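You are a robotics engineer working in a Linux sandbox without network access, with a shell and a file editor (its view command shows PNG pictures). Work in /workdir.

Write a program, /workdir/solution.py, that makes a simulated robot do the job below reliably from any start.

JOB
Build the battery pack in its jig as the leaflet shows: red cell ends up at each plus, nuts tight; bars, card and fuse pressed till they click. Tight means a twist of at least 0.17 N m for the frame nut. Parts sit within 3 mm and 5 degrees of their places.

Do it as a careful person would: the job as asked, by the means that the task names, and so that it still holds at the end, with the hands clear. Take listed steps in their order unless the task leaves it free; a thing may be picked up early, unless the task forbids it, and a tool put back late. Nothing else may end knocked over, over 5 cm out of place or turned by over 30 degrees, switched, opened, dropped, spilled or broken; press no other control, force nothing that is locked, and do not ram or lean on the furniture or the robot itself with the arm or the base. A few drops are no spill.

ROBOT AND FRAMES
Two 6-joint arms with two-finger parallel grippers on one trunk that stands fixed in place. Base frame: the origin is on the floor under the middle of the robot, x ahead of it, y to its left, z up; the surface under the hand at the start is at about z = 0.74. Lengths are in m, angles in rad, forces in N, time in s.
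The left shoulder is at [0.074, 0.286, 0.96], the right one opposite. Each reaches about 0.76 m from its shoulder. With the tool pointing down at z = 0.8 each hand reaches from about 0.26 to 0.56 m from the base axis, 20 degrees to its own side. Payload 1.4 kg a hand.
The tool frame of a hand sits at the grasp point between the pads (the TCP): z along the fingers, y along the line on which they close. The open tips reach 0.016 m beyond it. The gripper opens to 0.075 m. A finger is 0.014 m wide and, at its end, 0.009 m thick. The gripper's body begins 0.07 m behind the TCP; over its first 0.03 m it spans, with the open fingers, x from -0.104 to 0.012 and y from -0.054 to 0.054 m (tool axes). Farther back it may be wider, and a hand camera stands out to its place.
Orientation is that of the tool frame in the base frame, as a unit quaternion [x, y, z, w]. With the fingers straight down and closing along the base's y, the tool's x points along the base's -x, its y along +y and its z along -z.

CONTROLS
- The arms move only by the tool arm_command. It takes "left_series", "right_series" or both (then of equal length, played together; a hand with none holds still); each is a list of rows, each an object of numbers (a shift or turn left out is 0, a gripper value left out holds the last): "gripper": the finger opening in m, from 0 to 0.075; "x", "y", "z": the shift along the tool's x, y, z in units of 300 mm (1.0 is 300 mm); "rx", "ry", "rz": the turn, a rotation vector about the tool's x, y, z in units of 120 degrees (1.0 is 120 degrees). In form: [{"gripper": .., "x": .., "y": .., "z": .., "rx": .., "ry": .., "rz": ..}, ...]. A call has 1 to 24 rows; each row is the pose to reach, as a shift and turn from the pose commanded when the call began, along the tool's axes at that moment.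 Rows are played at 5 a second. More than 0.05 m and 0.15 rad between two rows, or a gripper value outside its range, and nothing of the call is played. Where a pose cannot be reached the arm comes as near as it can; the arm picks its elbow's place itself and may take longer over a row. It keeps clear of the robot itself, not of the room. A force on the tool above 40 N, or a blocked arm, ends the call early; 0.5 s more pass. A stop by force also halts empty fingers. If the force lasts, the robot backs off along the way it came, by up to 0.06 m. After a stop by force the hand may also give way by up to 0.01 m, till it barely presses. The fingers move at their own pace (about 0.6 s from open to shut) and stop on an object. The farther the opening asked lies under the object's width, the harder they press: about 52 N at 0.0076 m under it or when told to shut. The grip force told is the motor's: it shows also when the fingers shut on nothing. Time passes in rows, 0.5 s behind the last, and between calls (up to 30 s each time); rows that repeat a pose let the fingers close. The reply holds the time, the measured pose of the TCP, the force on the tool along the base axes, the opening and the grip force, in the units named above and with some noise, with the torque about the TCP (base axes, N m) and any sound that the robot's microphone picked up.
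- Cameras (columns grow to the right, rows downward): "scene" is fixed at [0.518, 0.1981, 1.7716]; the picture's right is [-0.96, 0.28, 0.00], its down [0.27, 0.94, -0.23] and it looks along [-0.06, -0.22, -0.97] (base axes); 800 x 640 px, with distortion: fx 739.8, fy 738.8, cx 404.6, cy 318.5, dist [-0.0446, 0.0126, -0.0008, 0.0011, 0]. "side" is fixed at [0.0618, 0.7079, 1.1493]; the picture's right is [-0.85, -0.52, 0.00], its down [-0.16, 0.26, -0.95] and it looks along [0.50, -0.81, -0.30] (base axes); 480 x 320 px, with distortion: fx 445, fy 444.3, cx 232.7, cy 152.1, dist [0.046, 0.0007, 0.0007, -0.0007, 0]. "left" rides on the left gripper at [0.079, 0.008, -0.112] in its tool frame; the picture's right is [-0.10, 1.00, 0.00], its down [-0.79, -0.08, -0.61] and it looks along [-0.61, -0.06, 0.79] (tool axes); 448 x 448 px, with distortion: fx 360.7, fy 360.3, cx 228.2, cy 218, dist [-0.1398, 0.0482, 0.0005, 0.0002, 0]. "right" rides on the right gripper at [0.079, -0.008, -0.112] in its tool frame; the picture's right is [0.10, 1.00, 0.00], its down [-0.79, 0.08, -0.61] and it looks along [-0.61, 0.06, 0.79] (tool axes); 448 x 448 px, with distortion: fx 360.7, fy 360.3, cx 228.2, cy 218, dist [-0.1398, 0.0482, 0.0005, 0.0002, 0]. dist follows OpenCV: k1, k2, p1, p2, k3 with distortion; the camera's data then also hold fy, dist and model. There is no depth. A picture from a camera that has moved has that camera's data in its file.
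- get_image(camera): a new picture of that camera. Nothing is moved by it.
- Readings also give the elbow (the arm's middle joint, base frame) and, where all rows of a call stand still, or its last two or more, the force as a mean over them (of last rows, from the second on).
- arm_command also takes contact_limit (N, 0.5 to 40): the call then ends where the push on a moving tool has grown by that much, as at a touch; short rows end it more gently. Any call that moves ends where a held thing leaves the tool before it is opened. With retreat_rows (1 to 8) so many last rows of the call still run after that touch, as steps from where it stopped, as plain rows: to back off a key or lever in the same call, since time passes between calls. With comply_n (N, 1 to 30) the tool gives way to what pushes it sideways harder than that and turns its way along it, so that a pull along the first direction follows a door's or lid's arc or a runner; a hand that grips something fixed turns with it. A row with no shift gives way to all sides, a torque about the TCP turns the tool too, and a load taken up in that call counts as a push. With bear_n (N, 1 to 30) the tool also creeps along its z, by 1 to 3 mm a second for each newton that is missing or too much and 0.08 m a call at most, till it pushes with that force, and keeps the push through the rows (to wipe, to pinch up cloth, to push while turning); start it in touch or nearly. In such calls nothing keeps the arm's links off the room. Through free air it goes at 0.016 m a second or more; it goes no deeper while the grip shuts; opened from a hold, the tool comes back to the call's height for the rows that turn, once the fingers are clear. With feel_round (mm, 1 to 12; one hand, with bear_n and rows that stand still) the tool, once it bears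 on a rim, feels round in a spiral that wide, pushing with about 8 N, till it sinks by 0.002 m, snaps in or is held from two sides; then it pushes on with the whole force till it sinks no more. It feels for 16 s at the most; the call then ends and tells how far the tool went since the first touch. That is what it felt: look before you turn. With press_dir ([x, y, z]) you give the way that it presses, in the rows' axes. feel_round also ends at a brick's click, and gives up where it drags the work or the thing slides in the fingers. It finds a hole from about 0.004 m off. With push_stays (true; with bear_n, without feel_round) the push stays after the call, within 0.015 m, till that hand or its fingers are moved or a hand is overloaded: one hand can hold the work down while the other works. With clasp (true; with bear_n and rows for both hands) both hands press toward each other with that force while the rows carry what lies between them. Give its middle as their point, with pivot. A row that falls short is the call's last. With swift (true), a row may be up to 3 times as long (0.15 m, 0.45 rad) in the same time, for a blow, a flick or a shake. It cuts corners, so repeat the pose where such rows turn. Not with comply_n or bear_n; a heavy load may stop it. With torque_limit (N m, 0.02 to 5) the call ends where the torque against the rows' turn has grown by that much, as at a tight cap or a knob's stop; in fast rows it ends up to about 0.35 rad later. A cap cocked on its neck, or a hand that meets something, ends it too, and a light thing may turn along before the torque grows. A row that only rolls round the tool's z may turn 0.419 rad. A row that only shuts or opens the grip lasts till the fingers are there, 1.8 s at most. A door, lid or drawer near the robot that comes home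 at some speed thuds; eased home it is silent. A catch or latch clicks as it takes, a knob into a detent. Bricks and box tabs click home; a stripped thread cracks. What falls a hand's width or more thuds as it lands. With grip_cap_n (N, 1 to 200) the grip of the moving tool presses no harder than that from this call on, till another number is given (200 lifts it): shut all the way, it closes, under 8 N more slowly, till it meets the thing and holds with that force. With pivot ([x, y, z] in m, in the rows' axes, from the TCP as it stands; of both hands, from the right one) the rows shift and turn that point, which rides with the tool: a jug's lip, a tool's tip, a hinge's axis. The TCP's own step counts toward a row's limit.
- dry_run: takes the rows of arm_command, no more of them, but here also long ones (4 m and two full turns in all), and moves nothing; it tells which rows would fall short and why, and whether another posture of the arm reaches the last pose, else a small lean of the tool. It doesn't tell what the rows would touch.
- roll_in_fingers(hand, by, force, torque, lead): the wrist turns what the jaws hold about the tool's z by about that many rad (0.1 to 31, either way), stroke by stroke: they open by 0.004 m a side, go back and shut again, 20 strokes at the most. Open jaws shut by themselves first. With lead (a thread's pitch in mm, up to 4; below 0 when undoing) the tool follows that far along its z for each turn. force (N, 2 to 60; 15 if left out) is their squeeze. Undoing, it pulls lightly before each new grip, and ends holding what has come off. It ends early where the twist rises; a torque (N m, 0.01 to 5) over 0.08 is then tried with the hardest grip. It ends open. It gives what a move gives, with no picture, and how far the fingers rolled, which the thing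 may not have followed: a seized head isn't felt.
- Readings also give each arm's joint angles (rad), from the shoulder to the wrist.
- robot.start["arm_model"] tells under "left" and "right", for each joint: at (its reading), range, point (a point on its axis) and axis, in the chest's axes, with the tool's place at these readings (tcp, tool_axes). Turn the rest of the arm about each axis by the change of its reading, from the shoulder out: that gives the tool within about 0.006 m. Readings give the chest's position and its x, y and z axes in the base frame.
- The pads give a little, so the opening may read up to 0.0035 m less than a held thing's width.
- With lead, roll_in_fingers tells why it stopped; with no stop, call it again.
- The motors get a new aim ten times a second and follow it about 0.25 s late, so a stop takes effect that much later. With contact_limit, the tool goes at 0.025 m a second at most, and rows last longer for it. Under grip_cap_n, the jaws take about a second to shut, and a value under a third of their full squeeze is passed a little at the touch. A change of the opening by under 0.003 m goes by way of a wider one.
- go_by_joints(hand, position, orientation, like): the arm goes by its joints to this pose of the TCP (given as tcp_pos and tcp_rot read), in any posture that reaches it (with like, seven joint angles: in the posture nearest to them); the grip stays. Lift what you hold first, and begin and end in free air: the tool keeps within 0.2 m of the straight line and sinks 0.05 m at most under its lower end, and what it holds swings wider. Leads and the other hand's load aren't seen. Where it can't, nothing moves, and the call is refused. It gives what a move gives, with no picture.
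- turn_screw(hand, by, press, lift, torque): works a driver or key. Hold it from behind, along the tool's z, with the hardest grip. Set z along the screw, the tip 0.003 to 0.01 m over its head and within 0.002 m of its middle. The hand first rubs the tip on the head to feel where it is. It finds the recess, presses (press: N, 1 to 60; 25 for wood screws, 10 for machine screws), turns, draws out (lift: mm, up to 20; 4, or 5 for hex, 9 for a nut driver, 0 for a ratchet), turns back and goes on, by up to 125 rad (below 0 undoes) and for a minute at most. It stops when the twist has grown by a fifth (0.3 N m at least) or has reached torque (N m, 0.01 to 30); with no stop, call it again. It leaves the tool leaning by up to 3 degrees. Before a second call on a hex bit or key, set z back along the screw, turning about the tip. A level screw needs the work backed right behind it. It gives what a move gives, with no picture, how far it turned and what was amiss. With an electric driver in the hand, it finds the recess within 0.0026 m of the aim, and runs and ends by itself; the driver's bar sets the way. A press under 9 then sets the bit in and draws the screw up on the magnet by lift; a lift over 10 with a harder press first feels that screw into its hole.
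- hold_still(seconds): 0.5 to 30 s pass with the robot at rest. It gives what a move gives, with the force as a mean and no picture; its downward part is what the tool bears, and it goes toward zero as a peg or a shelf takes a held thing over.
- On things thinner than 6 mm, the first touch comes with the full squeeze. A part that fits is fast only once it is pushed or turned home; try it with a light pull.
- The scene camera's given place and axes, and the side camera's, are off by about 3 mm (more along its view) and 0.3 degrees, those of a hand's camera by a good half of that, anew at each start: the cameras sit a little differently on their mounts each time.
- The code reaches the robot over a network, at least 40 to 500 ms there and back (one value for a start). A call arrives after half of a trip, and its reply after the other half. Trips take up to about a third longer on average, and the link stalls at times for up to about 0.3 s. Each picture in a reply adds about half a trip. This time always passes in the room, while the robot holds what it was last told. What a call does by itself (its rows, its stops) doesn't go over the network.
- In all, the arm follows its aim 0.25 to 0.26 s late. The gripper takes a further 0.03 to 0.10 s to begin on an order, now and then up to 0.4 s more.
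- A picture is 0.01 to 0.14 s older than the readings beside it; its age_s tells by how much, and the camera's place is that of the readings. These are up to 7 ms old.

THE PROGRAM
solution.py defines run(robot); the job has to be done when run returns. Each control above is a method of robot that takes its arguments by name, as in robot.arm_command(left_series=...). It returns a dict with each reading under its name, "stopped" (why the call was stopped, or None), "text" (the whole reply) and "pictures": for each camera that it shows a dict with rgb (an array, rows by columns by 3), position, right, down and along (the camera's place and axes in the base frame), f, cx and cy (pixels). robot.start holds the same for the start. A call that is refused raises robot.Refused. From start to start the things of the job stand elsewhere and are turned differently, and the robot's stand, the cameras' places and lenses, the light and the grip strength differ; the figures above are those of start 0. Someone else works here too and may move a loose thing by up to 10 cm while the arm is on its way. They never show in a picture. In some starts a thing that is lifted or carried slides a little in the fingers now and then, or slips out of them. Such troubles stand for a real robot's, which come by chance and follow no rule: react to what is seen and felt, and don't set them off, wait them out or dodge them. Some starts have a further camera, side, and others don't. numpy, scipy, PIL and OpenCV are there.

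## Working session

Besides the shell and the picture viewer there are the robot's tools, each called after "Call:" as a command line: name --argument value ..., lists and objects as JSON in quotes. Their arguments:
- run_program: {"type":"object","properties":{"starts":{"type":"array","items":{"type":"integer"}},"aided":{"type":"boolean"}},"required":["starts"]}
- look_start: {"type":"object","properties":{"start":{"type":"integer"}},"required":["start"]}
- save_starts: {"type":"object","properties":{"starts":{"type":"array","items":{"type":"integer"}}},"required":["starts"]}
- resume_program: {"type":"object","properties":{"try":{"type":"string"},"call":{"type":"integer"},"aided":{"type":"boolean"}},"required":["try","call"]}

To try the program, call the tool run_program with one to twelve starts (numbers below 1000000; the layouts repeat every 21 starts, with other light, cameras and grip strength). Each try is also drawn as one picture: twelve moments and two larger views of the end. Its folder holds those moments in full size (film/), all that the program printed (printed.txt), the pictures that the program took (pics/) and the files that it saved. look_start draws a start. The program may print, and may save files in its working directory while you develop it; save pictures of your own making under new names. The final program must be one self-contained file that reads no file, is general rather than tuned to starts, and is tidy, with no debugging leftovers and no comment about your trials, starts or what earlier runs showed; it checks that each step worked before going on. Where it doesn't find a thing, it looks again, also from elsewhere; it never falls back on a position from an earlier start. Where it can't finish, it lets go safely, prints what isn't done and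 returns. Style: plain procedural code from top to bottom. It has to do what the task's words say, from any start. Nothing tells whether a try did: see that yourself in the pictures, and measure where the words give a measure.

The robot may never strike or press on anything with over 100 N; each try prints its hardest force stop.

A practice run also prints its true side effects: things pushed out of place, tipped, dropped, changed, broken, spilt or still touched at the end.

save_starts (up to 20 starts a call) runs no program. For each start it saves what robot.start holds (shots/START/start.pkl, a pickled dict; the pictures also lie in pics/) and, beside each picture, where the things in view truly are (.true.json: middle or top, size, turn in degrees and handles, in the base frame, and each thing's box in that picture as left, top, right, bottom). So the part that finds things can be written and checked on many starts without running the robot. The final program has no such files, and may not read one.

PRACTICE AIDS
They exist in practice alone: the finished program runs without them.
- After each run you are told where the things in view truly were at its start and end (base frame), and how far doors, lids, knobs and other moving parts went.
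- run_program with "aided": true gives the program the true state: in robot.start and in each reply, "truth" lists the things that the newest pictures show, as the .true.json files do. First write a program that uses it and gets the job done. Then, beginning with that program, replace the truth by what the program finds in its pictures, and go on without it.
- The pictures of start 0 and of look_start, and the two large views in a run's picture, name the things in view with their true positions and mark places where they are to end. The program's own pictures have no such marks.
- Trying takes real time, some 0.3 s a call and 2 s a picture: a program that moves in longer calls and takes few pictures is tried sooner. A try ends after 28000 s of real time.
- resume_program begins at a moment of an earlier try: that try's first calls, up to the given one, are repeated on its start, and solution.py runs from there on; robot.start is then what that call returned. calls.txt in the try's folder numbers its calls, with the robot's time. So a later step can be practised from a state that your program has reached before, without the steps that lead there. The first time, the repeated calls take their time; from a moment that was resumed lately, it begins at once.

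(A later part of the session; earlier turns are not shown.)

```bash
cd /workdir; cat src/b_parts.py src/c_filter.py; cat dev/hooks.py
```

```text
# ---------------------------------------------------------------- the parts
# A part is made of boxes and upright rods; x is its depth, y its length, z = 0 its underside.
# Very thin ones are prints and hole rims.

def box(x, y, z, colour=None):
    low, high = np.array([np.sort(s) if np.ndim(s) else (-s, s) for s in (x, y, z)], float).T
    return Record(low=low, high=high, colour=colour, round=False)


def rod(x, y, radius, z, colour=None):
    solid = box((x - radius, x + radius), (y - radius, y + radius), z, colour)
    solid.round = True
    return solid


def skin(level):
    return level - 0.1, level + 0.1


def screws(x, y, level):
    return [rod(a * x, b * y, 2.6, skin(level + 0.6)) for a in BOTH for b in BOTH]


def bar(pegs, colour):
    half = 11.2 * pegs - 2.55
    return [box(7.9, half, (5.85, 16.4), colour), box(7.9, half, (3.85, 5.85)),
            *[rod(0, y, 3.3, (0, 3.85)) for y in evenly(-11.2 * pegs, 11.2 * pegs, 22.4)]]


def cell(band, *top):
    return [rod(0, 0, 9, (0, 64.8), "green"), rod(0, 0, 9.05, band, "red"), *top]


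BOTH = (-1, 1)
ROW = 13
POCKETS = [78.4 - 22.4 * i for i in range(8)]
POSTS = (108, -108)
RACK_HOLES = [(a * 27.8, y) for a in BOTH for y in (-75, -25, 25, 75)]
STRIPES = (((47, 88), "red"), (43, "yellow"), ((-88, -47), "blue"))
SOLIDS = {
    "jig": [box(44.7, 144.6, (0, 11), "wood"), *screws(39.5, 139.3, 11)]
    + [box(37.8, (b * 123.7, b * 131.5), (11, 18), "wood") for b in BOTH]
    + [box((a * 29.4, a * 37.8), (b * 85.5, b * 123.7), (11, 18), "wood") for a in BOTH for b in BOTH],
    "cell rack": [box(50, 100.1, (0, 21.7), "wood"), *screws(44, 94, 21.7)]
    + [rod(x, y, 10.3, skin(21.7)) for x, y in RACK_HOLES],
    "card rack": [box(50, 40, (0, 16.9), "wood"), *screws(44, 34, 16.9), box((-26.9, -23.1), 31.8, skin(16.9))]
    + [box((27.5, 31.1), (b * 3.3, b * 12.8), skin(16.9)) for b in BOTH],
    "holder": [box(28.1, 122, (0, 17.7), "grey"), box((-21, -17.3), (-65.6, -4.3), skin(17.7))]
    + [box((-20.8, -17.6), (y - 4, y + 4), skin(17.7)) for y in (42.1, 58.1)]
    + [rod(ROW, y, 9.5, skin(17.7)) for y in POCKETS]
    + [rod(ROW, y, 6.45, (17.7, 61), "grey") for y in POSTS]
    + [rod(ROW, y, 2.9, (61, 88)) for y in POSTS],
    "frame": [box(15.15, 121.9, (0, 12.3), "grey")]
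    + [rod(0, y, 4.8, skin(12.3)) for y in POCKETS] + [rod(0, y, 3.8, skin(12.3)) for y in POSTS]
    + [box((a * 10.85, a * 15.25), y, skin(12.3), colour) for a in BOTH for y, colour in STRIPES]
    + [box(skin(a * 15.15), y, (0, 12.3), colour) for a in BOTH for y, colour in STRIPES],
    "plus cell": cell((58.1, 63.1), rod(0, 0, 8, skin(64.8), "red"), rod(0, 0, 3.5, skin(64.9))),
    "minus cell": cell((1.7, 6.7), rod(0, 0, 7.55, skin(64.8), "silver")),
    "nut": [rod(0, 0, 11.75, (5.9, 15.7), "brass"), rod(0, 0, 6.8, (0, 5.9)), rod(0, 0, 3.8, skin(15.7))],
    "blue bar": bar(2, "blue"),
    "yellow bar": bar(4, "yellow"),
    "red bar": bar(2, "red"),
    "card": [box(0.8, 30.15, (0, 38.3), "green"), box((0.8, 3.35), 27.8, (16.5, 37.4)),
             box(skin(-0.8), 26.4, (0, 9.1))]
    + [box((-3, -0.8), (y - 3.95, y + 3.95), (19.3, 29)) for y in (-20.2, -8.1, 8.1, 20.2)],
    "fuse": [box(3.85, 14.5, (11, 30.6), "orange")]
    + [box(0.45, (b * 4.7, b * 11.5), (0, 11), "silver") for b in BOTH],
}


def is_round(kind):
    return kind.endswith(("cell", "nut"))


def is_print(solid):
    return min(solid.high - solid.low) < 0.5


def outline_of(solid):
    """The corners of a solid's cross-section."""
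    middle, half = (solid.high + solid.low)[:2] / 2, (solid.high - solid.low)[:2] / 2
    if not solid.round:
        return middle + half * np.array([(-1, -1), (1, -1), (1, 1), (-1, 1)])
    angles = np.arange(24) * np.pi / 12
    return middle + 1.005 * half * np.c_[np.cos(angles), np.sin(angles)]


def is_inside(solid, points, margin):
    away = np.abs(points - (solid.high + solid.low) / 2) / ((solid.high - solid.low) / 2 + margin)
    return (away.max(1) < 1) & ((length(away[:, :2]) < 1) | (not solid.round))


def edges_of(solid, step):
    """Rows of point, direction times length, the two face normals, and 1 if it is only a contour."""
    rows, up = [], np.array([0, 0, 1.0])
    size = solid.high - solid.low
    ring = np.c_[outline_of(solid), np.zeros(24 if solid.round else 4)]
    sides = np.roll(ring, -1, 0) - ring
    normals = np.cross(sides, up) / length(sides)[:, None]

    def line(start, along, face, other, contour=0):
        parts = evenly(0, 1, step / length(along))
        rows.extend(np.r_[start + part * along, along / len(parts), face, other, contour] for part in parts)

    for i, (corner, side) in enumerate(zip(ring, sides)):
        if length(side) > 1 or solid.round:
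            line(corner + solid.high[2] * up, side, up, normals[i])
            if size[2] > 1:
                line(corner + solid.low[2] * up, side, -up, normals[i])
        if size[2] > 1:
            line(corner + solid.low[2] * up, size[2] * up, normals[i - 1], normals[i], solid.round)
    return np.array(rows)


def faces_of(solid, step):
    """Rows of point and normal, spread over the surface."""
    rows = []
    for axis in (2,) if solid.round else (0, 1, 2):
        for sign, level in ((-1, solid.low[axis]), (1, solid.high[axis])):
            spans = [[level] if k == axis else evenly(solid.low[k], solid.high[k], step) for k in range(3)]
            rows += [np.r_[point, sign * np.eye(3)[axis]] for point in lattice(*spans)]
    if solid.round and not is_print(solid):
        ring = outline_of(solid)[::2]
        normals = (ring - ring.mean(0)) / length(ring - ring.mean(0))[:, None]
        rows += [np.r_[point, z, normal, 0] for point, normal in zip(0.99 * ring + 0.01 * ring.mean(0), normals)
                 for z in evenly(solid.low[2], solid.high[2], step)]
    rows = np.array(rows)
    return rows[is_inside(solid, rows[:, :3], 0.01)]


@cache
def shape_of(kind):
    solids = SOLIDS[kind]
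    corners = [np.array([(*xy, z) for xy in outline_of(s) for z in (s.low[2], s.high[2])]) for s in solids]
    low, high = np.vstack(corners).min(0), np.vstack(corners).max(0)
    step = 2 if length(high - low) < 100 else 3.5
    edges, probes, colours = [], [], []
    for solid in solids:
        lines, faces = edges_of(solid, step), faces_of(solid, step)
        for other in solids:
            if other is not solid:
                margin = 1.5 * (is_print(other) and not is_print(solid))
                faces = faces[~is_inside(other, faces[:, :3] + 0.05 * faces[:, 3:], margin)]
                covered = is_inside(other, lines[:, :3] + 0.3 * (lines[:, 6:9] - lines[:, 9:12]), 0) & (lines[:, 12] == 0)
                lines[covered, 6:9] = lines[covered, 9:12]
        edges.append(lines)
        if solid.colour:
            probes.append(faces)
            colours += [list(COLOURS).index(solid.colour)] * len(faces)
    return Record(edges=np.vstack(edges), probes=np.vstack(probes), colours=np.array(colours),
                  solids=[s for s in solids if not is_print(s)],
                  corners=[c for c, s in zip(corners, solids) if not is_print(s)],
                  middle=(low + high) / 2, radius=length(high - low) / 2)


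# ---------------------------------------------------------------- the arms

# A finger as it looks: cross-sections in the tool frame, with the far edge x, the thickness and z, and its outline.
FINGER = [(-4.6, 2.5, 15.3), (-17.8, 5.2, 0.7), (-29, 7.4, -12.3), (-55, 18.7, -39.5), (-94, 25, -55), (-94, 28, -63)]
FINGER_OUTLINE = np.array([(-41.1, 1.7, -25.2), (-17.8, 0.1, 0.7), (-4.6, 0.1, 15.2), (5.3, 0.2, 15.4),
                           (6.5, 2.4, 14.8), (6.1, 3.7, 9.5), (6.3, 7.4, -12.3), (6.5, 18.7, -39.5)])
# A finger as it touches things: a stack of blocks, each from which x to which, how thick, and from which z to which.
TIP = 16
FINGER_BLOCKS = [((-7, 7), 9, (5, TIP)), ((-31, 7), 9, (-11, 5)), ((-49, 12), 17.5, (-32.5, -11)),
                 ((-78, 12), 22, (-46.5, -32.5)), ((-104, 12), 28, (-70, -46.5))]
# The hand's body, motor, boom and camera, each as eight corners.
BODY = [lattice((-102, 10), (-54, 54), (-100, -68)), lattice((-84, -10), (-33, 33), (-205, -100)),
        lattice((-10, 79), (-14, 14), (-129, -115)), apply(pose((79, 0, -112), (0, -0.66, 0)), lattice((-12, 12), (-21, 21), (-23, 0)))]


def hand_blocks(gap):
    """The pieces of a hand as it looks, each as eight corners in the tool frame."""
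    blocks = []
    for side in BOTH:
        cuts = [lattice((x, 6.4), side * (gap / 2 + np.array([0, thick])), [z]) for x, thick, z in FINGER]
        blocks += [np.vstack(pair) for pair in zip(cuts, cuts[1:])]
    return blocks + [lattice((-98, 8), (-54, 54), (-100, -63))] + BODY[1:]


def link_moves(arm, joints):
    """How each link is moved from its place in the arm's model, for one or many sets of joint angles."""
    links = [np.eye(4)]
    for axis, point, angles in zip(arm.axes, arm.points, np.moveaxis(joints - arm.at, -1, 0)[..., None, None]):
        twist = np.vstack([np.c_[np.cross(np.eye(3), axis), np.cross(point, axis)], np.zeros(4)])
        links.append(links[-1] @ (np.eye(4) + np.sin(angles) * twist + (1 - np.cos(angles)) * (twist @ twist)))
    return links


def tool_at(arm, joints):
    return link_moves(arm, joints)[-1] @ arm.tool


def motions_at(arm, joints):
    """The motion that each joint gives the tool, column by column."""
    return np.transpose([adjoint(link) @ np.r_[np.cross(point, axis), axis]
                         for link, axis, point in zip(link_moves(arm, joints), arm.axes, arm.points)])


def bends(arm, tools):
    """The angles between the links that bring the tool to each of these poses."""
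    shoulder, upper, fore, neck = arm.links
    x, y, height = np.moveaxis(tools[..., :3, :3] @ arm.wrist + tools[..., :3, 3] - arm.foot, -1, 0)
    swing = np.arctan2(y, x)
    cos, sin = np.cos(swing)[..., None], np.sin(swing)[..., None]
    outward = cos * tools[..., 0, :3] + sin * tools[..., 1, :3]
    sideways = cos * tools[..., 1, :3] - sin * tools[..., 0, :3]
    lean = np.arctan2(outward[..., 2], -tools[..., 2, 2])
    hinge = np.cos(lean)[..., None] * outward + np.sin(lean)[..., None] * tools[..., 2, :3]
    out, up = np.hypot(x, y) - shoulder - neck * np.sin(lean), height + neck * np.cos(lean)
    elbow = np.arccos(np.clip((out ** 2 + up ** 2 - upper ** 2 - fore ** 2) / (2 * upper * fore), -1, 1))
    lift = np.arctan2(out, up) - np.arctan2(fore * np.sin(elbow), upper + fore * np.cos(elbow))
    return np.stack([swing, lift, elbow, np.pi - lean - lift - elbow, np.arcsin(np.clip(sideways[..., 2], -1, 1)),
                     np.arctan2(hinge[..., 1], -hinge[..., 0])], -1)


def joints_for(arm, tools):
    return arm.at + arm.signs * (bends(arm, tools) - arm.bends)


def read_pose(reply, name):
    return pose(1000 * np.array(reply[name + "_tcp_pos"]), Rotation.from_quat(reply[name + "_tcp_rot"]).as_rotvec())


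def camera_pose(picture):
    return pose_of_axes([picture["right"], picture["down"], picture["along"]], 1000 * np.array(picture["position"]))


def add_arm(name, side, start):
    model = start["arm_model"][name]
    used = [i for i, axis in enumerate(model["axis"]) if any(axis)]
    chest = pose_of_axes(start["chest axes"], 1000 * np.array(start["chest position"]))
    axes = np.array(model["axis"])[used] @ chest[:3, :3].T
    points = apply(chest, 1000 * np.array(model["point"])[used])
    tool = chest @ pose_of_axes(model["tool_axes"], 1000 * np.array(model["tcp"]))
    wrist = points[5] + axes[5] * ((points[4] - points[5]) @ axes[5])
    arm = Record(name=name, kind="arm", side=side, axes=axes / length(axes)[:, None], points=points, tool=tool,
                 at=np.array(model["at"])[used], limits=np.array(model["range"])[used].T,
                 foot=np.r_[points[0, :2], points[1, 2]], wrist=apply(np.linalg.inv(tool), wrist),
                 links=(length((points[1] - points[0])[:2]), *length(np.diff([*points[1:4], wrist], axis=0))),
                 read=read_pose(start, name), gap=1000 * start[name + "_finger_gap"], slot=new_slot(18), held=None,
                 failures=[])
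    arm.bends = bends(arm, tool)
    arm.signs = np.sign(np.diag(bends(arm, tool_at(arm, arm.at + 0.01 * np.eye(6))) - arm.bends))
    usual = pointing_down((400, side * 100, 820))
    arm.usual = joints_for(arm, usual)
    world.spread[arm.slot, arm.slot] = np.diag(np.repeat([0.045, 0.012, PLAY], 6) ** 2)
    arm.base = add_node(None, pose(arm.foot), [25] * 3 + [0.02] * 3)
    arm.mount = np.linalg.inv(arm.read) @ camera_pose(start["pictures"][name])
    arm.camera = add_node(arm, arm.mount, [2] * 3 + [0.004] * 3, balance=None)
    slope = (np.linalg.inv(adjoint(usual)) @ locate_hand(arm, usual)[1])[:3]
    correct(slope, np.zeros(3), 8.0 ** 2 * np.eye(3), 1e3 * np.eye(3))
    return arm


# ---------------------------------------------------------------- the filter
# A node is a pose on a parent: the table, a hand or another part. An arm has an offset, a gain
# and some play at each joint, which tell where its hand truly is when it is read somewhere.

STATES = 192
PLAY = 0.003


def new_slot(size):
    world.used += size
    return slice(world.used - size, world.used)


def add_node(parent, local, doubt, kind="node", **fields):
    node = Record(slot=new_slot(6), kind=kind, **fields)
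    world.nodes.append(node)
    settle(node, parent, local, doubt)
    return node


def settle(node, parent, local, doubt, about=None):
    """Puts a node on a parent anew, forgetting what was known of it."""
    node.parent, node.local = parent, local
    world.spread[node.slot] = world.spread[:, node.slot] = 0
    loosen(node, doubt, about)


def loosen(node, doubt, about=None):
    """Adds doubt along and round the parent's axes, about a point that is given in them."""
    if about is None:
        about = apply(node.local, node.shape.middle if hasattr(node, "shape") else np.zeros(3))
    root = adjoint(np.linalg.inv(node.local) @ pose(about)) * doubt
    root[5] *= not is_round(node.kind)
    world.spread[node.slot, node.slot] += root @ root.T


def locate_hand(arm, read):
    joints = joints_for(arm, read)
    zero, gain, play = world.state[arm.slot].reshape(3, 6)
    truly = joints + zero + gain * (joints - arm.usual) + play
    base, slope = locate(arm.base)
    base, motions = base @ pose(-arm.foot), motions_at(arm, truly)
    slope[:, arm.slot] = adjoint(base) @ np.hstack([motions, motions * (joints - arm.usual), motions])
    return base @ tool_at(arm, truly), slope


def locate(node):
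    """A node's pose in the base frame, and how it moves with the filter's states."""
    if node is None:
        return np.eye(4), np.zeros((6, STATES))
    if node.kind == "arm":
        return locate_hand(node, node.read)
    place, slope = locate(node.parent)
    place = place @ node.local
    slope[:, node.slot] += adjoint(place)
    return place, slope


def where(node):
    return locate(node)[0]


def joints_to_reach(arm, targets):
    """The joint angles that the arm reads when its hand is truly at each of these poses."""
    zero, gain, play = world.state[arm.slot].reshape(3, 6)
    joints = joints_for(arm, pose(arm.foot) @ np.linalg.inv(arm.base.local) @ targets)
    return (joints - zero - play + gain * arm.usual) / (1 + gain)


def reading_for(arm, target):
    return tool_at(arm, joints_to_reach(arm, target))


def unsettle(arm, keep=0.3, size=1.7 * PLAY):
    """Forgets how the play in the joints lies, all but a share; a change of the load calls for this."""
    play = slice(arm.slot.stop - 6, arm.slot.stop)
    world.state[play] *= keep
    world.spread[play] *= keep
    world.spread[:, play] *= keep
    world.spread[play, play] += (1 - keep ** 2) * size ** 2 * np.eye(6)


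def note_pose(arm, read):
    """Takes a new reading. The play in the joints is the less known the farther they have moved."""
    keep = np.exp(-np.abs(joints_for(arm, read) - joints_for(arm, arm.read)).max() / 0.25)
    unsettle(arm, keep, PLAY)
    arm.read = read


def correct(slope, found, floor, weight):
    """Takes in a best fit that was found with the prior slope . spread . slope' + floor and this information."""
    link = world.spread @ slope.T
    prior = slope @ link + floor
    world.state += link @ np.linalg.solve(prior, found)
    world.spread -= link @ np.linalg.solve(np.eye(len(found)) + weight @ prior, weight) @ link.T
    world.spread = (world.spread + world.spread.T) / 2
    for node in world.nodes:
        node.local = moved(node.local, world.state[node.slot])
        world.state[node.slot] = 0

import pickle,os,time,traceback
from PIL import Image
np.set_printoptions(linewidth=200,suppress=True,precision=2)
D=Record(n=0,t=0,t0=time.time(),pics=0,cap=3300)
import builtins
LOG=open('log.txt','a',buffering=1)
def print(*a,**k): builtins.print(*a,**{**k,'file':LOG})
def say(*a): print(*a); builtins.print(*a)
def fmt(v): return '['+' '.join(f'{x:.1f}' for x in v)+']'
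def six(v): return fmt(np.asarray(v)*[1,1,1,57.3,57.3,57.3])
class Spy:
    def __init__(s,r): s.r=r; s.start=r.start; s.Refused=r.Refused
    def __getattr__(s,name):
        f=getattr(s.r,name)
        def g(**k):
            if time.time()-D.t0>D.cap: raise SystemError('real-time cap')
            r=f(**k); D.n+=1
            if 'time' in r:
                D.t=r['time']; h=k.get('hand') or ('left' if 'left_series' in k else 'right'); rows=k.get(h+'_series',[])
                std=('time','left','right','chest')
                extra=[l for l in r['text'].split('\n') if not l.startswith(std) or 'hand' in l[:12]]
                last=[rows[-1].get(c,0)*300 for c in 'xyz'] if rows else []
                a=[x for x in world.arms if x.name==h][0]
                print(f"  {D.n} t{D.t:.0f} {name[:4]} {h[0]} n{len(rows)} d{fmt(a.read[:3,:3]@last) if rows else ''} got{fmt(read_pose(r,h)[:3,3]-a.read[:3,3])} F{fmt(r[h+'_wrist_force'])}{' Mz%.2f G%.0f'%(r[h+'_moment'][2],r[h+'_grasp_force']) if 'torque_limit' in k or 'grip_cap_n' in k else ''} gap{r[h+'_finger_gap']*1000:.1f}",{a:b for a,b in k.items() if 'series' not in a} or '',r['stopped'] or '',*extra)
            elif name=='dry_run': print(' ',D.n,'dry',r['text'][:100])
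            return r
        return g
def draw(shot,s=2):
    im=cv2.resize(np.uint8(shot.rgb),None,fx=s,fy=s,interpolation=cv2.INTER_CUBIC)
    pl=placed(known())
    if pl:
        sg=in_sight(shot,where(shot.camera),pl,pl)
        for p in pixels_of(shot,sg.edges[:,:3]): cv2.circle(im,tuple(np.round(((p+.5)*s-.5)*16).astype(int)),9,(255,0,255),-1,cv2.LINE_AA,4)
    return im
def state():
    return {k:v for k,v in world.__dict__.items() if k not in('robot','last','faults')}
def slim():
    for t in world.things: t.__dict__.pop('grips',None); t.__dict__.pop('result',None)
def checkpoint(extra=None):
    slim(); pickle.dump((state(),D.n,extra),open(f'ck{D.n:04d}.pkl','wb')); print('CHECKPOINT',D.n,f'real {time.time()-D.t0:.0f}s')
_develop=develop
def develop(picture,camera):
    shapes=[t.__dict__.pop('shape') for t in world.things]; slim()
    pickle.dump((picture,camera,state()),open(f'p{D.n:04d}.pkl','wb'))
    for t,s in zip(world.things,shapes): t.shape=s
    return _develop(picture,camera)
_look=look
def look(arm):
    before=where(arm); loc=[t.local for t in world.things]
    shot=_look(arm); out=[]
    for t,l in zip(world.things,loc):
        if t.found and t.seen is not None:
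            d=offset(l,t.local); big=length(d[:3])>.4 or t is arm.held
            if big or not t.seen: out.append(f"{t.kind}{'' if t.seen else '!!'} {t.result.support:.2f}/{t.result.colour:.2f}"+(six(d) if big else '') if t.result else t.kind+'!!none')
    print(f'  {D.n} look {arm.name[0]} hand',six(offset(before,where(arm))),' '.join(out))
    return shot
_pick=pick
def pick(leg):
    pit=lambda M:round(np.arctan2(-M[2,0],-M[2,2])/DEG)
    if leg.spot: print(f"PICK w{leg.width:.0f} to {leg.spot.base.kind} lean {offset(leg.spot.local,leg.spot.held)[4]:.2f} {leg.thing.kind} {leg.arm.name} at{fmt(where(leg.thing)[:3,3])} cost {leg.cost:.1f} legs {len(leg.legs)} pitch {pit(where(leg.thing)@leg.grip)}/{pit(pose_of(leg.spot)@leg.grip)} pad{fmt(apply(leg.grip,(0,0,PAD)))}")
    return _pick(leg)
def restore(robot,path):
    st,D.n,extra=pickle.load(open(path,'rb')); world.__dict__.update(st); world.robot=robot
    for t in world.things: t.shape=shape_of(t.kind)
    for s,n in zip(world.seats,leaflet_steps()): s.__dict__.update({k:v for k,v in n.__dict__.items() if k not in ('part','done')})
    return extra
def rel(thing,spot):
    d=offset(pose_of(spot),where(thing)); R=where(spot.base)[:3,:3].T
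    return fmt(R@(where(thing)[:3,3]-pose_of(spot)[:3,3]))+fmt(R@pose_of(spot)[:3,:3]@d[3:]*57.3)
_in=is_in
def is_in(thing,spot,h):
    v=_in(thing,spot,h)
    if getattr(D,'lastin',None)==(D.n,v): return v
    D.lastin=(D.n,v); print(f'      in? {v} {thing.kind} out {standing_out(thing,spot):.1f}',rel(thing,spot)); return v
def traced(name):
    f=globals()[name]
    def g(arm,*a,**o):
        t=arm.held if getattr(D,'held',None) is arm.held else None
        b=t and rel(t,D.spot); f(arm,*a,**o)
        if t: print('      '+name,t.kind,b.split(']')[0]+'] ->',rel(t,D.spot))
    globals()[name]=g
traced('lower'); traced('bear_down')
_lu=line_up
def line_up(arm,spot,aim,rim): D.spot=spot; D.held=arm.held; print('    AIM',fmt(aim),round(rim,1)); return _lu(arm,spot,aim,rim)
_pd0=put_down
def put_down(arm,spot): D.spot=spot; D.held=arm.held; print('PUT',arm.held.kind,fmt(pose_of(spot)[:3,3])); return _pd0(arm,spot)
_pp=plan_press
def plan_press(thing):
    w=_pp(thing); M=where(thing)@w[1]; print('THUMB',thing.kind,w[0].name,'z',M[:3,2],'x',M[:3,0]); return w
_sd=slide_doubt
def slide_doubt(shot,thing):
    d=_sd(shot,thing)
    if d[0]>.5: print('      SLID',thing.kind,d[0])
    return d
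_ch=clear_hands
def clear_hands(): print('CLEAR HANDS'); _ch()
_pd=plan_drag
def plan_drag(thing):
    w=_pd(thing)
    if w: M=where(thing)@w.tool; print('DRAG',w.pressed,thing.kind,w.arm.name,fmt(where(thing)[:3,3]),'shift',fmt(w.shift),'z',M[:3,2],'x',M[:3,0])
    return w
_lose=lose
def lose(thing): print('LOSE',thing.kind,fmt(where(thing)[:3,3])); _lose(thing)
_search=search
def search(shot,thing,turns,least):
    _search(shot,thing,turns,least)
    if D.n>8: print('   search',thing.kind,least,thing.seen,[(round(r[0],2),fmt((where(r[1])@r[2])[:3,3]),round(r[2][2,2],1)) for r in world.last[:2]])
_nt=note_trouble
def note_trouble(trouble):
    if not isinstance(trouble,Trouble): print('EXCEPTION',''.join(traceback.format_exception(trouble)[-4:]))
    print('TROUBLE',end=' '); _nt(trouble)
_att=attempt
def attempt(step,*a):
    _att(step,*a)
    if step is advance and a[0].done:
        D.out.append(f"{a[0].kind[:4]} {D.t-D.last:.0f}"); D.last=D.t; print('SEAT',D.out[-1],f'real {time.time()-D.t0:.0f}')
D.out=[]; D.last=0
_pf=plan_fetch
def plan_fetch(thing):
    w=_pf(thing)
    if w: print('FETCH',thing.kind,w.roll)
    return w
```

```bash
cd /workdir; cat src/col.py src/d_vision.py
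```

```text
# For each colour: the line of tints that it takes on in shade, sheen and reflections, the
# width of that line, and how well it fits a spot that the light has washed out.
COLOURS = {"wood": ([(0.12, 0.2), (0.4, 0.52)], 0.08, 0.3),
           "grey": ([(0, -0.03), (0, -0.15)], 0.07, 0.3),
           "green": ([(-1.05, -0.03), (-0.37, 0.07), (-0.05, 0.3)], 0.11, 0),
           "red": ([(0.37, 0.17), (1.35, 0.62)], 0.13, 0),
           "yellow": ([(0.08, 0.4), (0.35, 0.95)], 0.11, 0.5),
           "blue": ([(-0.15, -0.4), (-0.36, -1)], 0.14, 0),
           "orange": ([(0.14, 0.18), (0.75, 0.85)], 0.1, 0.6),
           "brass": ([(0.12, 0.45), (0.32, 0.68)], 0.1, 0.5),
           "silver": ([(-0.06, 0.02), (0.02, -0.1), (0.07, -0.27), (0.08, 0.08)], 0.07, 1)}
TABLE_RGB = np.float32([108, 125, 118])

# ---------------------------------------------------------------- pictures

def project(shot, points):
    """Pixels of points that are given in the camera's axes."""
    depth = np.maximum(points[..., 2], 5)
    x, y = points[..., 0] / depth, points[..., 1] / depth
    k1, k2, p1, p2, k3 = shot.dist
    r2 = np.minimum(x * x + y * y, 1.5)
    scale = 1 + r2 * (k1 + r2 * (k2 + r2 * k3))
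    bent = [x * scale + 2 * p1 * x * y + p2 * (r2 + 2 * x * x), y * scale + p1 * (r2 + 2 * y * y) + 2 * p2 * x * y]
    return np.stack(bent, -1) * shot.focus + shot.centre


def pixels_of(shot, points):
    return project(shot, apply(np.linalg.inv(where(shot.camera)), points))


def sample(image, pixels, outside=0):
    """The image at a grid of pixels (rows by columns by 2)."""
    if not pixels.size:
        return np.zeros(pixels.shape[:2] + image.shape[2:], image.dtype)
    return cv2.remap(image, np.float32(pixels), None, cv2.INTER_LINEAR, borderValue=(outside,) * 4)


def blur(image, width):
    return cv2.GaussianBlur(image, (0, 0), width)


def fill(mask, pixels, value=1):
    cv2.fillConvexPoly(mask, cv2.convexHull(np.int32(np.round(np.clip(pixels, -9999, 9999)))), value)


def tint_of(rgb):
    """Red against green, and yellow against blue, whatever the brightness."""
    red, green, blue = np.moveaxis(rgb, -1, 0)
    return np.stack([red - green, (red + green) / 2 - blue], -1) / (rgb.mean(-1, keepdims=True) + 12)


def gradients(rgb):
    smooth = blur(rgb, 0.6)
    return [cv2.Sobel(smooth, cv2.CV_32F, dx, 1 - dx, ksize=1) / 2 for dx in (1, 0)]


def edge_field(rgb):
    """Each pixel's edge as a vector at twice its angle, near 1 long where it is clear."""
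    gx, gy = gradients(rgb)
    xx, yy, xy = (gx * gx).sum(2), (gy * gy).sum(2), (gx * gy).sum(2)
    faint = (0.05 * blur(rgb.mean(2), 2) + 3) ** 2
    return np.dstack([xx - yy, 2 * xy]) / (xx + yy + faint)[..., None]


def robot_mask(shot):
    """Where the robot hides the view."""
    mask = np.zeros(shot.rgb.shape[:2], np.uint8)
    for arm in world.arms:
        if shot.camera is arm.camera:
            for block in hand_blocks(arm.gap)[:-3]:
                fill(mask, project(shot, apply(np.linalg.inv(arm.camera.local), block)))
        elif shot.camera is world.scene:
            hand, joints = where(arm), bends(arm, arm.read)
            for block in hand_blocks(arm.gap):
                fill(mask, pixels_of(shot, apply(hand, block + 8 * np.sign(block - block.mean(0)))))
            leans = np.cumsum(np.r_[0, joints[1:4]]) + (np.pi / 2, 0, 0, 0)
            links = np.c_[np.outer(np.sin(leans), (np.cos(joints[0]), np.sin(joints[0]))), np.cos(leans)]
            knots = arm.foot + np.cumsum(links * np.array(arm.links)[:, None], 0)
            for ends in zip(knots, knots[1:]):
                fill(mask, pixels_of(shot, np.vstack([end + 50 * lattice(BOTH, BOTH, BOTH) for end in ends])))
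    return cv2.dilate(mask, np.ones((7, 7), np.uint8))


def white_balance(shot):
    """The gains that give the table, which is the greenest of the wide surfaces, its usual colour."""
    pixels = pixels_of(shot, lattice(np.arange(330, 630, 5), np.arange(-300, 300, 5), [table_level()]))[None]
    colours = sample(blur(shot.rgb, 1), pixels)[sample(shot.mask, pixels, 1) == 0]
    redness = tint_of(colours)[:, 0]
    gains = TABLE_RGB / np.median(colours[redness <= np.percentile(redness, 30)], 0)
    return np.float32(gains / gains.mean())


def develop(picture, camera):
    """Works out from a picture all that the fits need."""
    rgb = np.float32(picture["rgb"])
    shot = Record(camera=camera, rgb=rgb, dist=picture.get("dist", np.zeros(5)), gradients=gradients(rgb),
                  focus=np.array([picture["f"], picture.get("fy", picture["f"])]),
                  centre=np.array([picture["cx"], picture["cy"]]), field=edge_field(rgb), likeness={})
    shot.mask = robot_mask(shot)
    if camera.balance is None:
        camera.balance = white_balance(shot)
    shot.tint = tint_of(blur(rgb, 0.7) * camera.balance)
    shot.glare = blur(np.float32(np.sort(rgb, 2)[..., 1] > 235), 0.7)
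    return shot


def colour_map(shot, index):
    """From 0 to 1: how like a colour each pixel is."""
    if index not in shot.likeness:
        line, width, washed = list(COLOURS.values())[index]
        likeness = washed * shot.glare
        for start, end in np.float32([line[:-1], line[1:]]).transpose(1, 0, 2):
            share = np.clip((shot.tint - start) @ (end - start) / length(end - start) ** 2, 0, 1)[..., None]
            likeness = np.maximum(likeness, np.exp(-0.5 * (length(shot.tint - start - share * (end - start)) / width) ** 2))
        shot.likeness[index] = likeness
    return shot.likeness[index]


# ---------------------------------------------------------------- fitting parts to a picture

def is_hidden(eye, points, blockers):
    """Which points lie behind a solid of one of these (shape, pose) pairs."""
    hidden = np.zeros(len(points), bool)
    rays = (points - eye) / length(points - eye)[:, None]
    for shape, place in blockers:
        middle = apply(place, shape.middle) - eye
        near = np.flatnonzero(middle @ middle - (rays @ middle) ** 2 < shape.radius ** 2)
        if not len(near):
            continue
        start = apply(np.linalg.inv(place), eye)
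        ray = (points[near] - eye) @ place[:3, :3] + 1e-9
        for solid in shape.solids:
            a, b = (solid.low + 0.3 - start) / ray, (solid.high - 0.3 - start) / ray
            enter, leave = np.minimum(a, b).max(1), np.maximum(a, b).min(1)
            if solid.round:
                away, radius = start[:2] - (solid.low + solid.high)[:2] / 2, (solid.high - solid.low)[0] / 2 - 0.3
                square, dot = (ray[:, :2] ** 2).sum(1), ray[:, :2] @ away
                half = np.sqrt(np.maximum(dot ** 2 - square * (away @ away - radius ** 2), 0))
                enter, leave = np.maximum(enter, (-dot - half) / square), np.minimum(leave, (half - dot) / square)
            hidden[near] |= np.maximum(enter, 0) < np.minimum(leave, 1)
    return hidden


def facing_edges(shape, place, eye):
    """The edge samples of a shape that face the eye, as rows of point and direction."""
    toward = apply(np.linalg.inv(place), eye) - shape.edges[:, :3]
    a, b = ((toward * shape.edges[:, k:k + 3]).sum(1) > 0 for k in (6, 9))
    rows = shape.edges[np.where(shape.edges[:, 12] > 0, a != b, a | b)]
    return np.c_[apply(place, rows[:, :3]), rows[:, 3:6] @ place[:3, :3].T]


def in_sight(shot, camera, subjects, blockers):
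    """The edge samples and colour probes of these (shape, pose) pairs that a camera at this pose sees."""
    edges, probes, colours, eye = [], [], [], camera[:3, 3]
    for shape, place in subjects:
        edges.append(facing_edges(shape, place, eye))
        toward = apply(np.linalg.inv(place), eye) - shape.probes[:, :3]
        facing = np.flatnonzero((toward * shape.probes[:, 3:]).sum(1) > 0.4 * length(toward))
        facing = facing[np.random.default_rng(0).permutation(len(facing))[:150]]
        probes.append(apply(place, shape.probes[facing, :3]))
        colours.append(shape.colours[facing])
    edges, probes, colours = np.vstack(edges), np.vstack(probes), np.concatenate(colours)
    points = np.vstack([edges[:, :3], probes])
    local = apply(np.linalg.inv(camera), points)
    pixels = project(shot, local)
    seen = (length(local[:, :2]) < 1.1 * local[:, 2]) & (sample(shot.mask, pixels[None], 1)[0] == 0)
    seen &= ((pixels > 4) & (pixels < np.array(shot.mask.shape[::-1]) - 5)).all(1)
    seen[seen] = ~is_hidden(eye, points[seen], blockers)
    on_edge, on_face = seen[:len(edges)], seen[len(edges):]
    return Record(edges=edges[on_edge], probes=probes[on_face], colours=colours[on_face], share=on_edge.sum() / max(len(on_edge), 1))


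def flow(shot, view, points):
    """The pixels of points, and how they move with a small motion of the frame they are given in."""
    pixels = project(shot, apply(view, points))
    shifts = np.stack([project(shot, apply(view, points + 0.01 * e)) - pixels for e in np.eye(3)], -1) / 0.01
    return pixels, np.concatenate([shifts, np.cross(points[:, None], shifts)], -1)


def edge_flow(shot, view, edges):
    """As flow, with each sample's normal and length in the picture."""
    pixels, slopes = flow(shot, view, edges[:, :3])
    along = np.einsum("nij,nj->ni", slopes[..., :3], edges[:, 3:])
    size = length(along) + 1e-9
    return pixels, slopes, along[:, ::-1] * (1, -1) / size[:, None], size


def rough_search(shot, view, sight, prior):
    """The motion within the prior that best lays the model over the picture's edges and colours."""
    pixels, slopes, normals, size = edge_flow(shot, view, sight.edges[::len(sight.edges) // 250 + 1])
    doubled = np.float32(np.c_[normals[:, 0] ** 2 - normals[:, 1] ** 2, 2 * normals.prod(1)] * size[:, None] / size.sum())
    every = len(sight.probes) // 80 + 1
    spots, spot_slopes = flow(shot, view, sight.probes[::every])
    colours = sight.colours[::every]
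    root = np.linalg.cholesky(prior)
    _, widths, modes = np.linalg.svd((slopes @ root).reshape(-1, 6) / np.sqrt(len(pixels)), full_matrices=False)
    modes, best, reach = root @ modes.T / widths, np.zeros(6), 3 * widths
    while reach[0] > 1.6:
        step = 1.5
        while np.prod(2 * (reach // step) + 1) > 5000:
            step *= 1.15
        tries = best + lattice(*[np.arange(-n, n + 1) * step for n in reach // step])
        motions = np.float32(tries @ modes.T)
        moved_pixels = (motions @ np.float32(slopes).reshape(-1, 6).T).reshape(len(tries), -1, 2) + np.float32(pixels)
        score = sample(blur(shot.field, 0.5 * step), moved_pixels).reshape(len(tries), -1) @ doubled.ravel()
        score *= max(1, step / 2.5)
        for colour in set(colours):
            moved_spots = spots[colours == colour] + np.einsum("nij,tj->tni", spot_slopes[colours == colour], motions)
            score += 0.5 * sample(colour_map(shot, colour), moved_spots).sum(1) / len(spots)
        best = tries[np.argmax(score - 0.006 * ((tries / widths) ** 2).sum(1))]
        reach = np.minimum(reach, step if step > 1.5 else 0)
    return modes @ best


def nearest_edges(shot, pixels, normals, reach):
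    """How far along its normal each sample finds an edge in the picture, and how clear that is (0 to 1)."""
    steps = np.arange(-reach - 0.5, reach + 0.6, 0.5)
    line = pixels[:, None] + normals[:, None] * steps[:, None]
    aside = (normals[:, ::-1] * (1, -1))[:, None]
    gx, gy = (sum(sample(image, line + k * aside) for k in (-1, 0, 1)) / 3 for image in shot.gradients)
    nx, ny = normals.T[:, :, None, None]
    across, along = length(gx * nx + gy * ny), length(gx * ny - gy * nx)
    faint = 0.02 * sample(shot.rgb, line).mean((1, 2))[:, None] + 2
    inner = across[:, 1:-1]
    peak = (inner >= across[:, :-2]) & (inner > across[:, 2:]) & (inner > faint) & (inner > 1.5 * along[:, 1:-1])
    merit = peak * np.sqrt(np.minimum(inner, 30)) * np.exp(-(steps[1:-1] / reach) ** 2)
    best = merit.argmax(1) + 1
    a, b, c = (across[np.arange(len(pixels)), best + k] for k in (-1, 0, 1))
    clarity = (merit.max(1) > 0) * np.minimum(0.4 * b / faint[:, 0], 1)
    return steps[best] + 0.25 * (a - c) / np.minimum(a - 2 * b + c, -1e-6), clarity


def fine_search(shot, view, edges, prior, motion):
    """Draws the model's edges onto the picture's: the motion, its information and the share that fits."""
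    stiffness = np.linalg.inv(prior)
    for reach in (3, 2.5, 2):
        pixels, slopes, normals, size = edge_flow(shot, moved(view, motion), edges)
        misses, found = nearest_edges(shot, pixels, normals, reach)
        rows, worth, step = np.einsum("ni,nij->nj", normals, slopes), np.minimum(size, 6) / 3, np.zeros(6)
        for _ in range(4):
            weights = worth * found / (1 + ((misses - rows @ step) * 2.5 / reach) ** 2) ** 2
            weight = rows.T @ (rows * weights[:, None])
            step = np.linalg.solve(weight + stiffness, rows.T @ (weights * misses) - stiffness @ motion)
        motion = motion + step
    return motion, weight, np.average(found * (np.abs(misses - rows @ step) < 1), weights=worth)


def colour_match(shot, view, sight):
    """From 0 to 1: how well the colours agree, away from the blurred edges. The worst colour counts most."""
    spots, outline = project(shot, apply(view, sight.probes)), project(shot, apply(view, sight.edges[:, :3]))
    clear = np.minimum(length(spots[:, None] - outline).min(1) / 2.5, 1) ** 2 + 1e-6
    matches, weights = [0.5], [0.5]
    for colour in set(sight.colours):
        own = sight.colours == colour
        likeness = sample(colour_map(shot, colour), spots[None, own])[0]
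        matches.append(np.average(np.r_[likeness, 0.5], weights=np.r_[clear[own], 0.5]))
        weights.append(min(clear[own].sum(), 12))
    return 1 / np.average(1 / (np.array(matches) + 0.2), weights=weights) - 0.2


def fit(shot, subjects, blockers, prior):
    """Fits (shape, pose) pairs to a picture as one body. The motion is given in the first one's frame."""
    into = np.linalg.inv(subjects[0][1])
    subjects, blockers = ([(shape, into @ place) for shape, place in pairs] for pairs in (subjects, blockers))
    camera = into @ where(shot.camera)
    view = np.linalg.inv(camera)
    sight = in_sight(shot, camera, subjects, subjects + blockers)
    if len(sight.edges) < 15:
        return None
    motion = rough_search(shot, view, sight, prior)
    sight = in_sight(shot, np.linalg.inv(moved(view, motion)), subjects, subjects + blockers)
    if len(sight.edges) < 15:
        return None
    motion, weight, support = fine_search(shot, view, sight.edges, prior, motion)
    colour = colour_match(shot, moved(view, motion), sight)
    return Record(motion=motion, weight=weight, support=support, colour=colour, share=sight.share,
                  quality=support + 0.6 * colour)


def relative_slope(node, camera):
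    """How a node moves against the camera, in its own axes, with the filter's states."""
    place, slope = locate(node)
    return np.linalg.inv(adjoint(place)) @ (slope - locate(camera)[1])


def known(*left_out):
    return [thing for thing in world.things if thing.found and not any(thing is other for other in left_out)]


def placed(things):
    return [(thing.shape, where(thing)) for thing in things]
```

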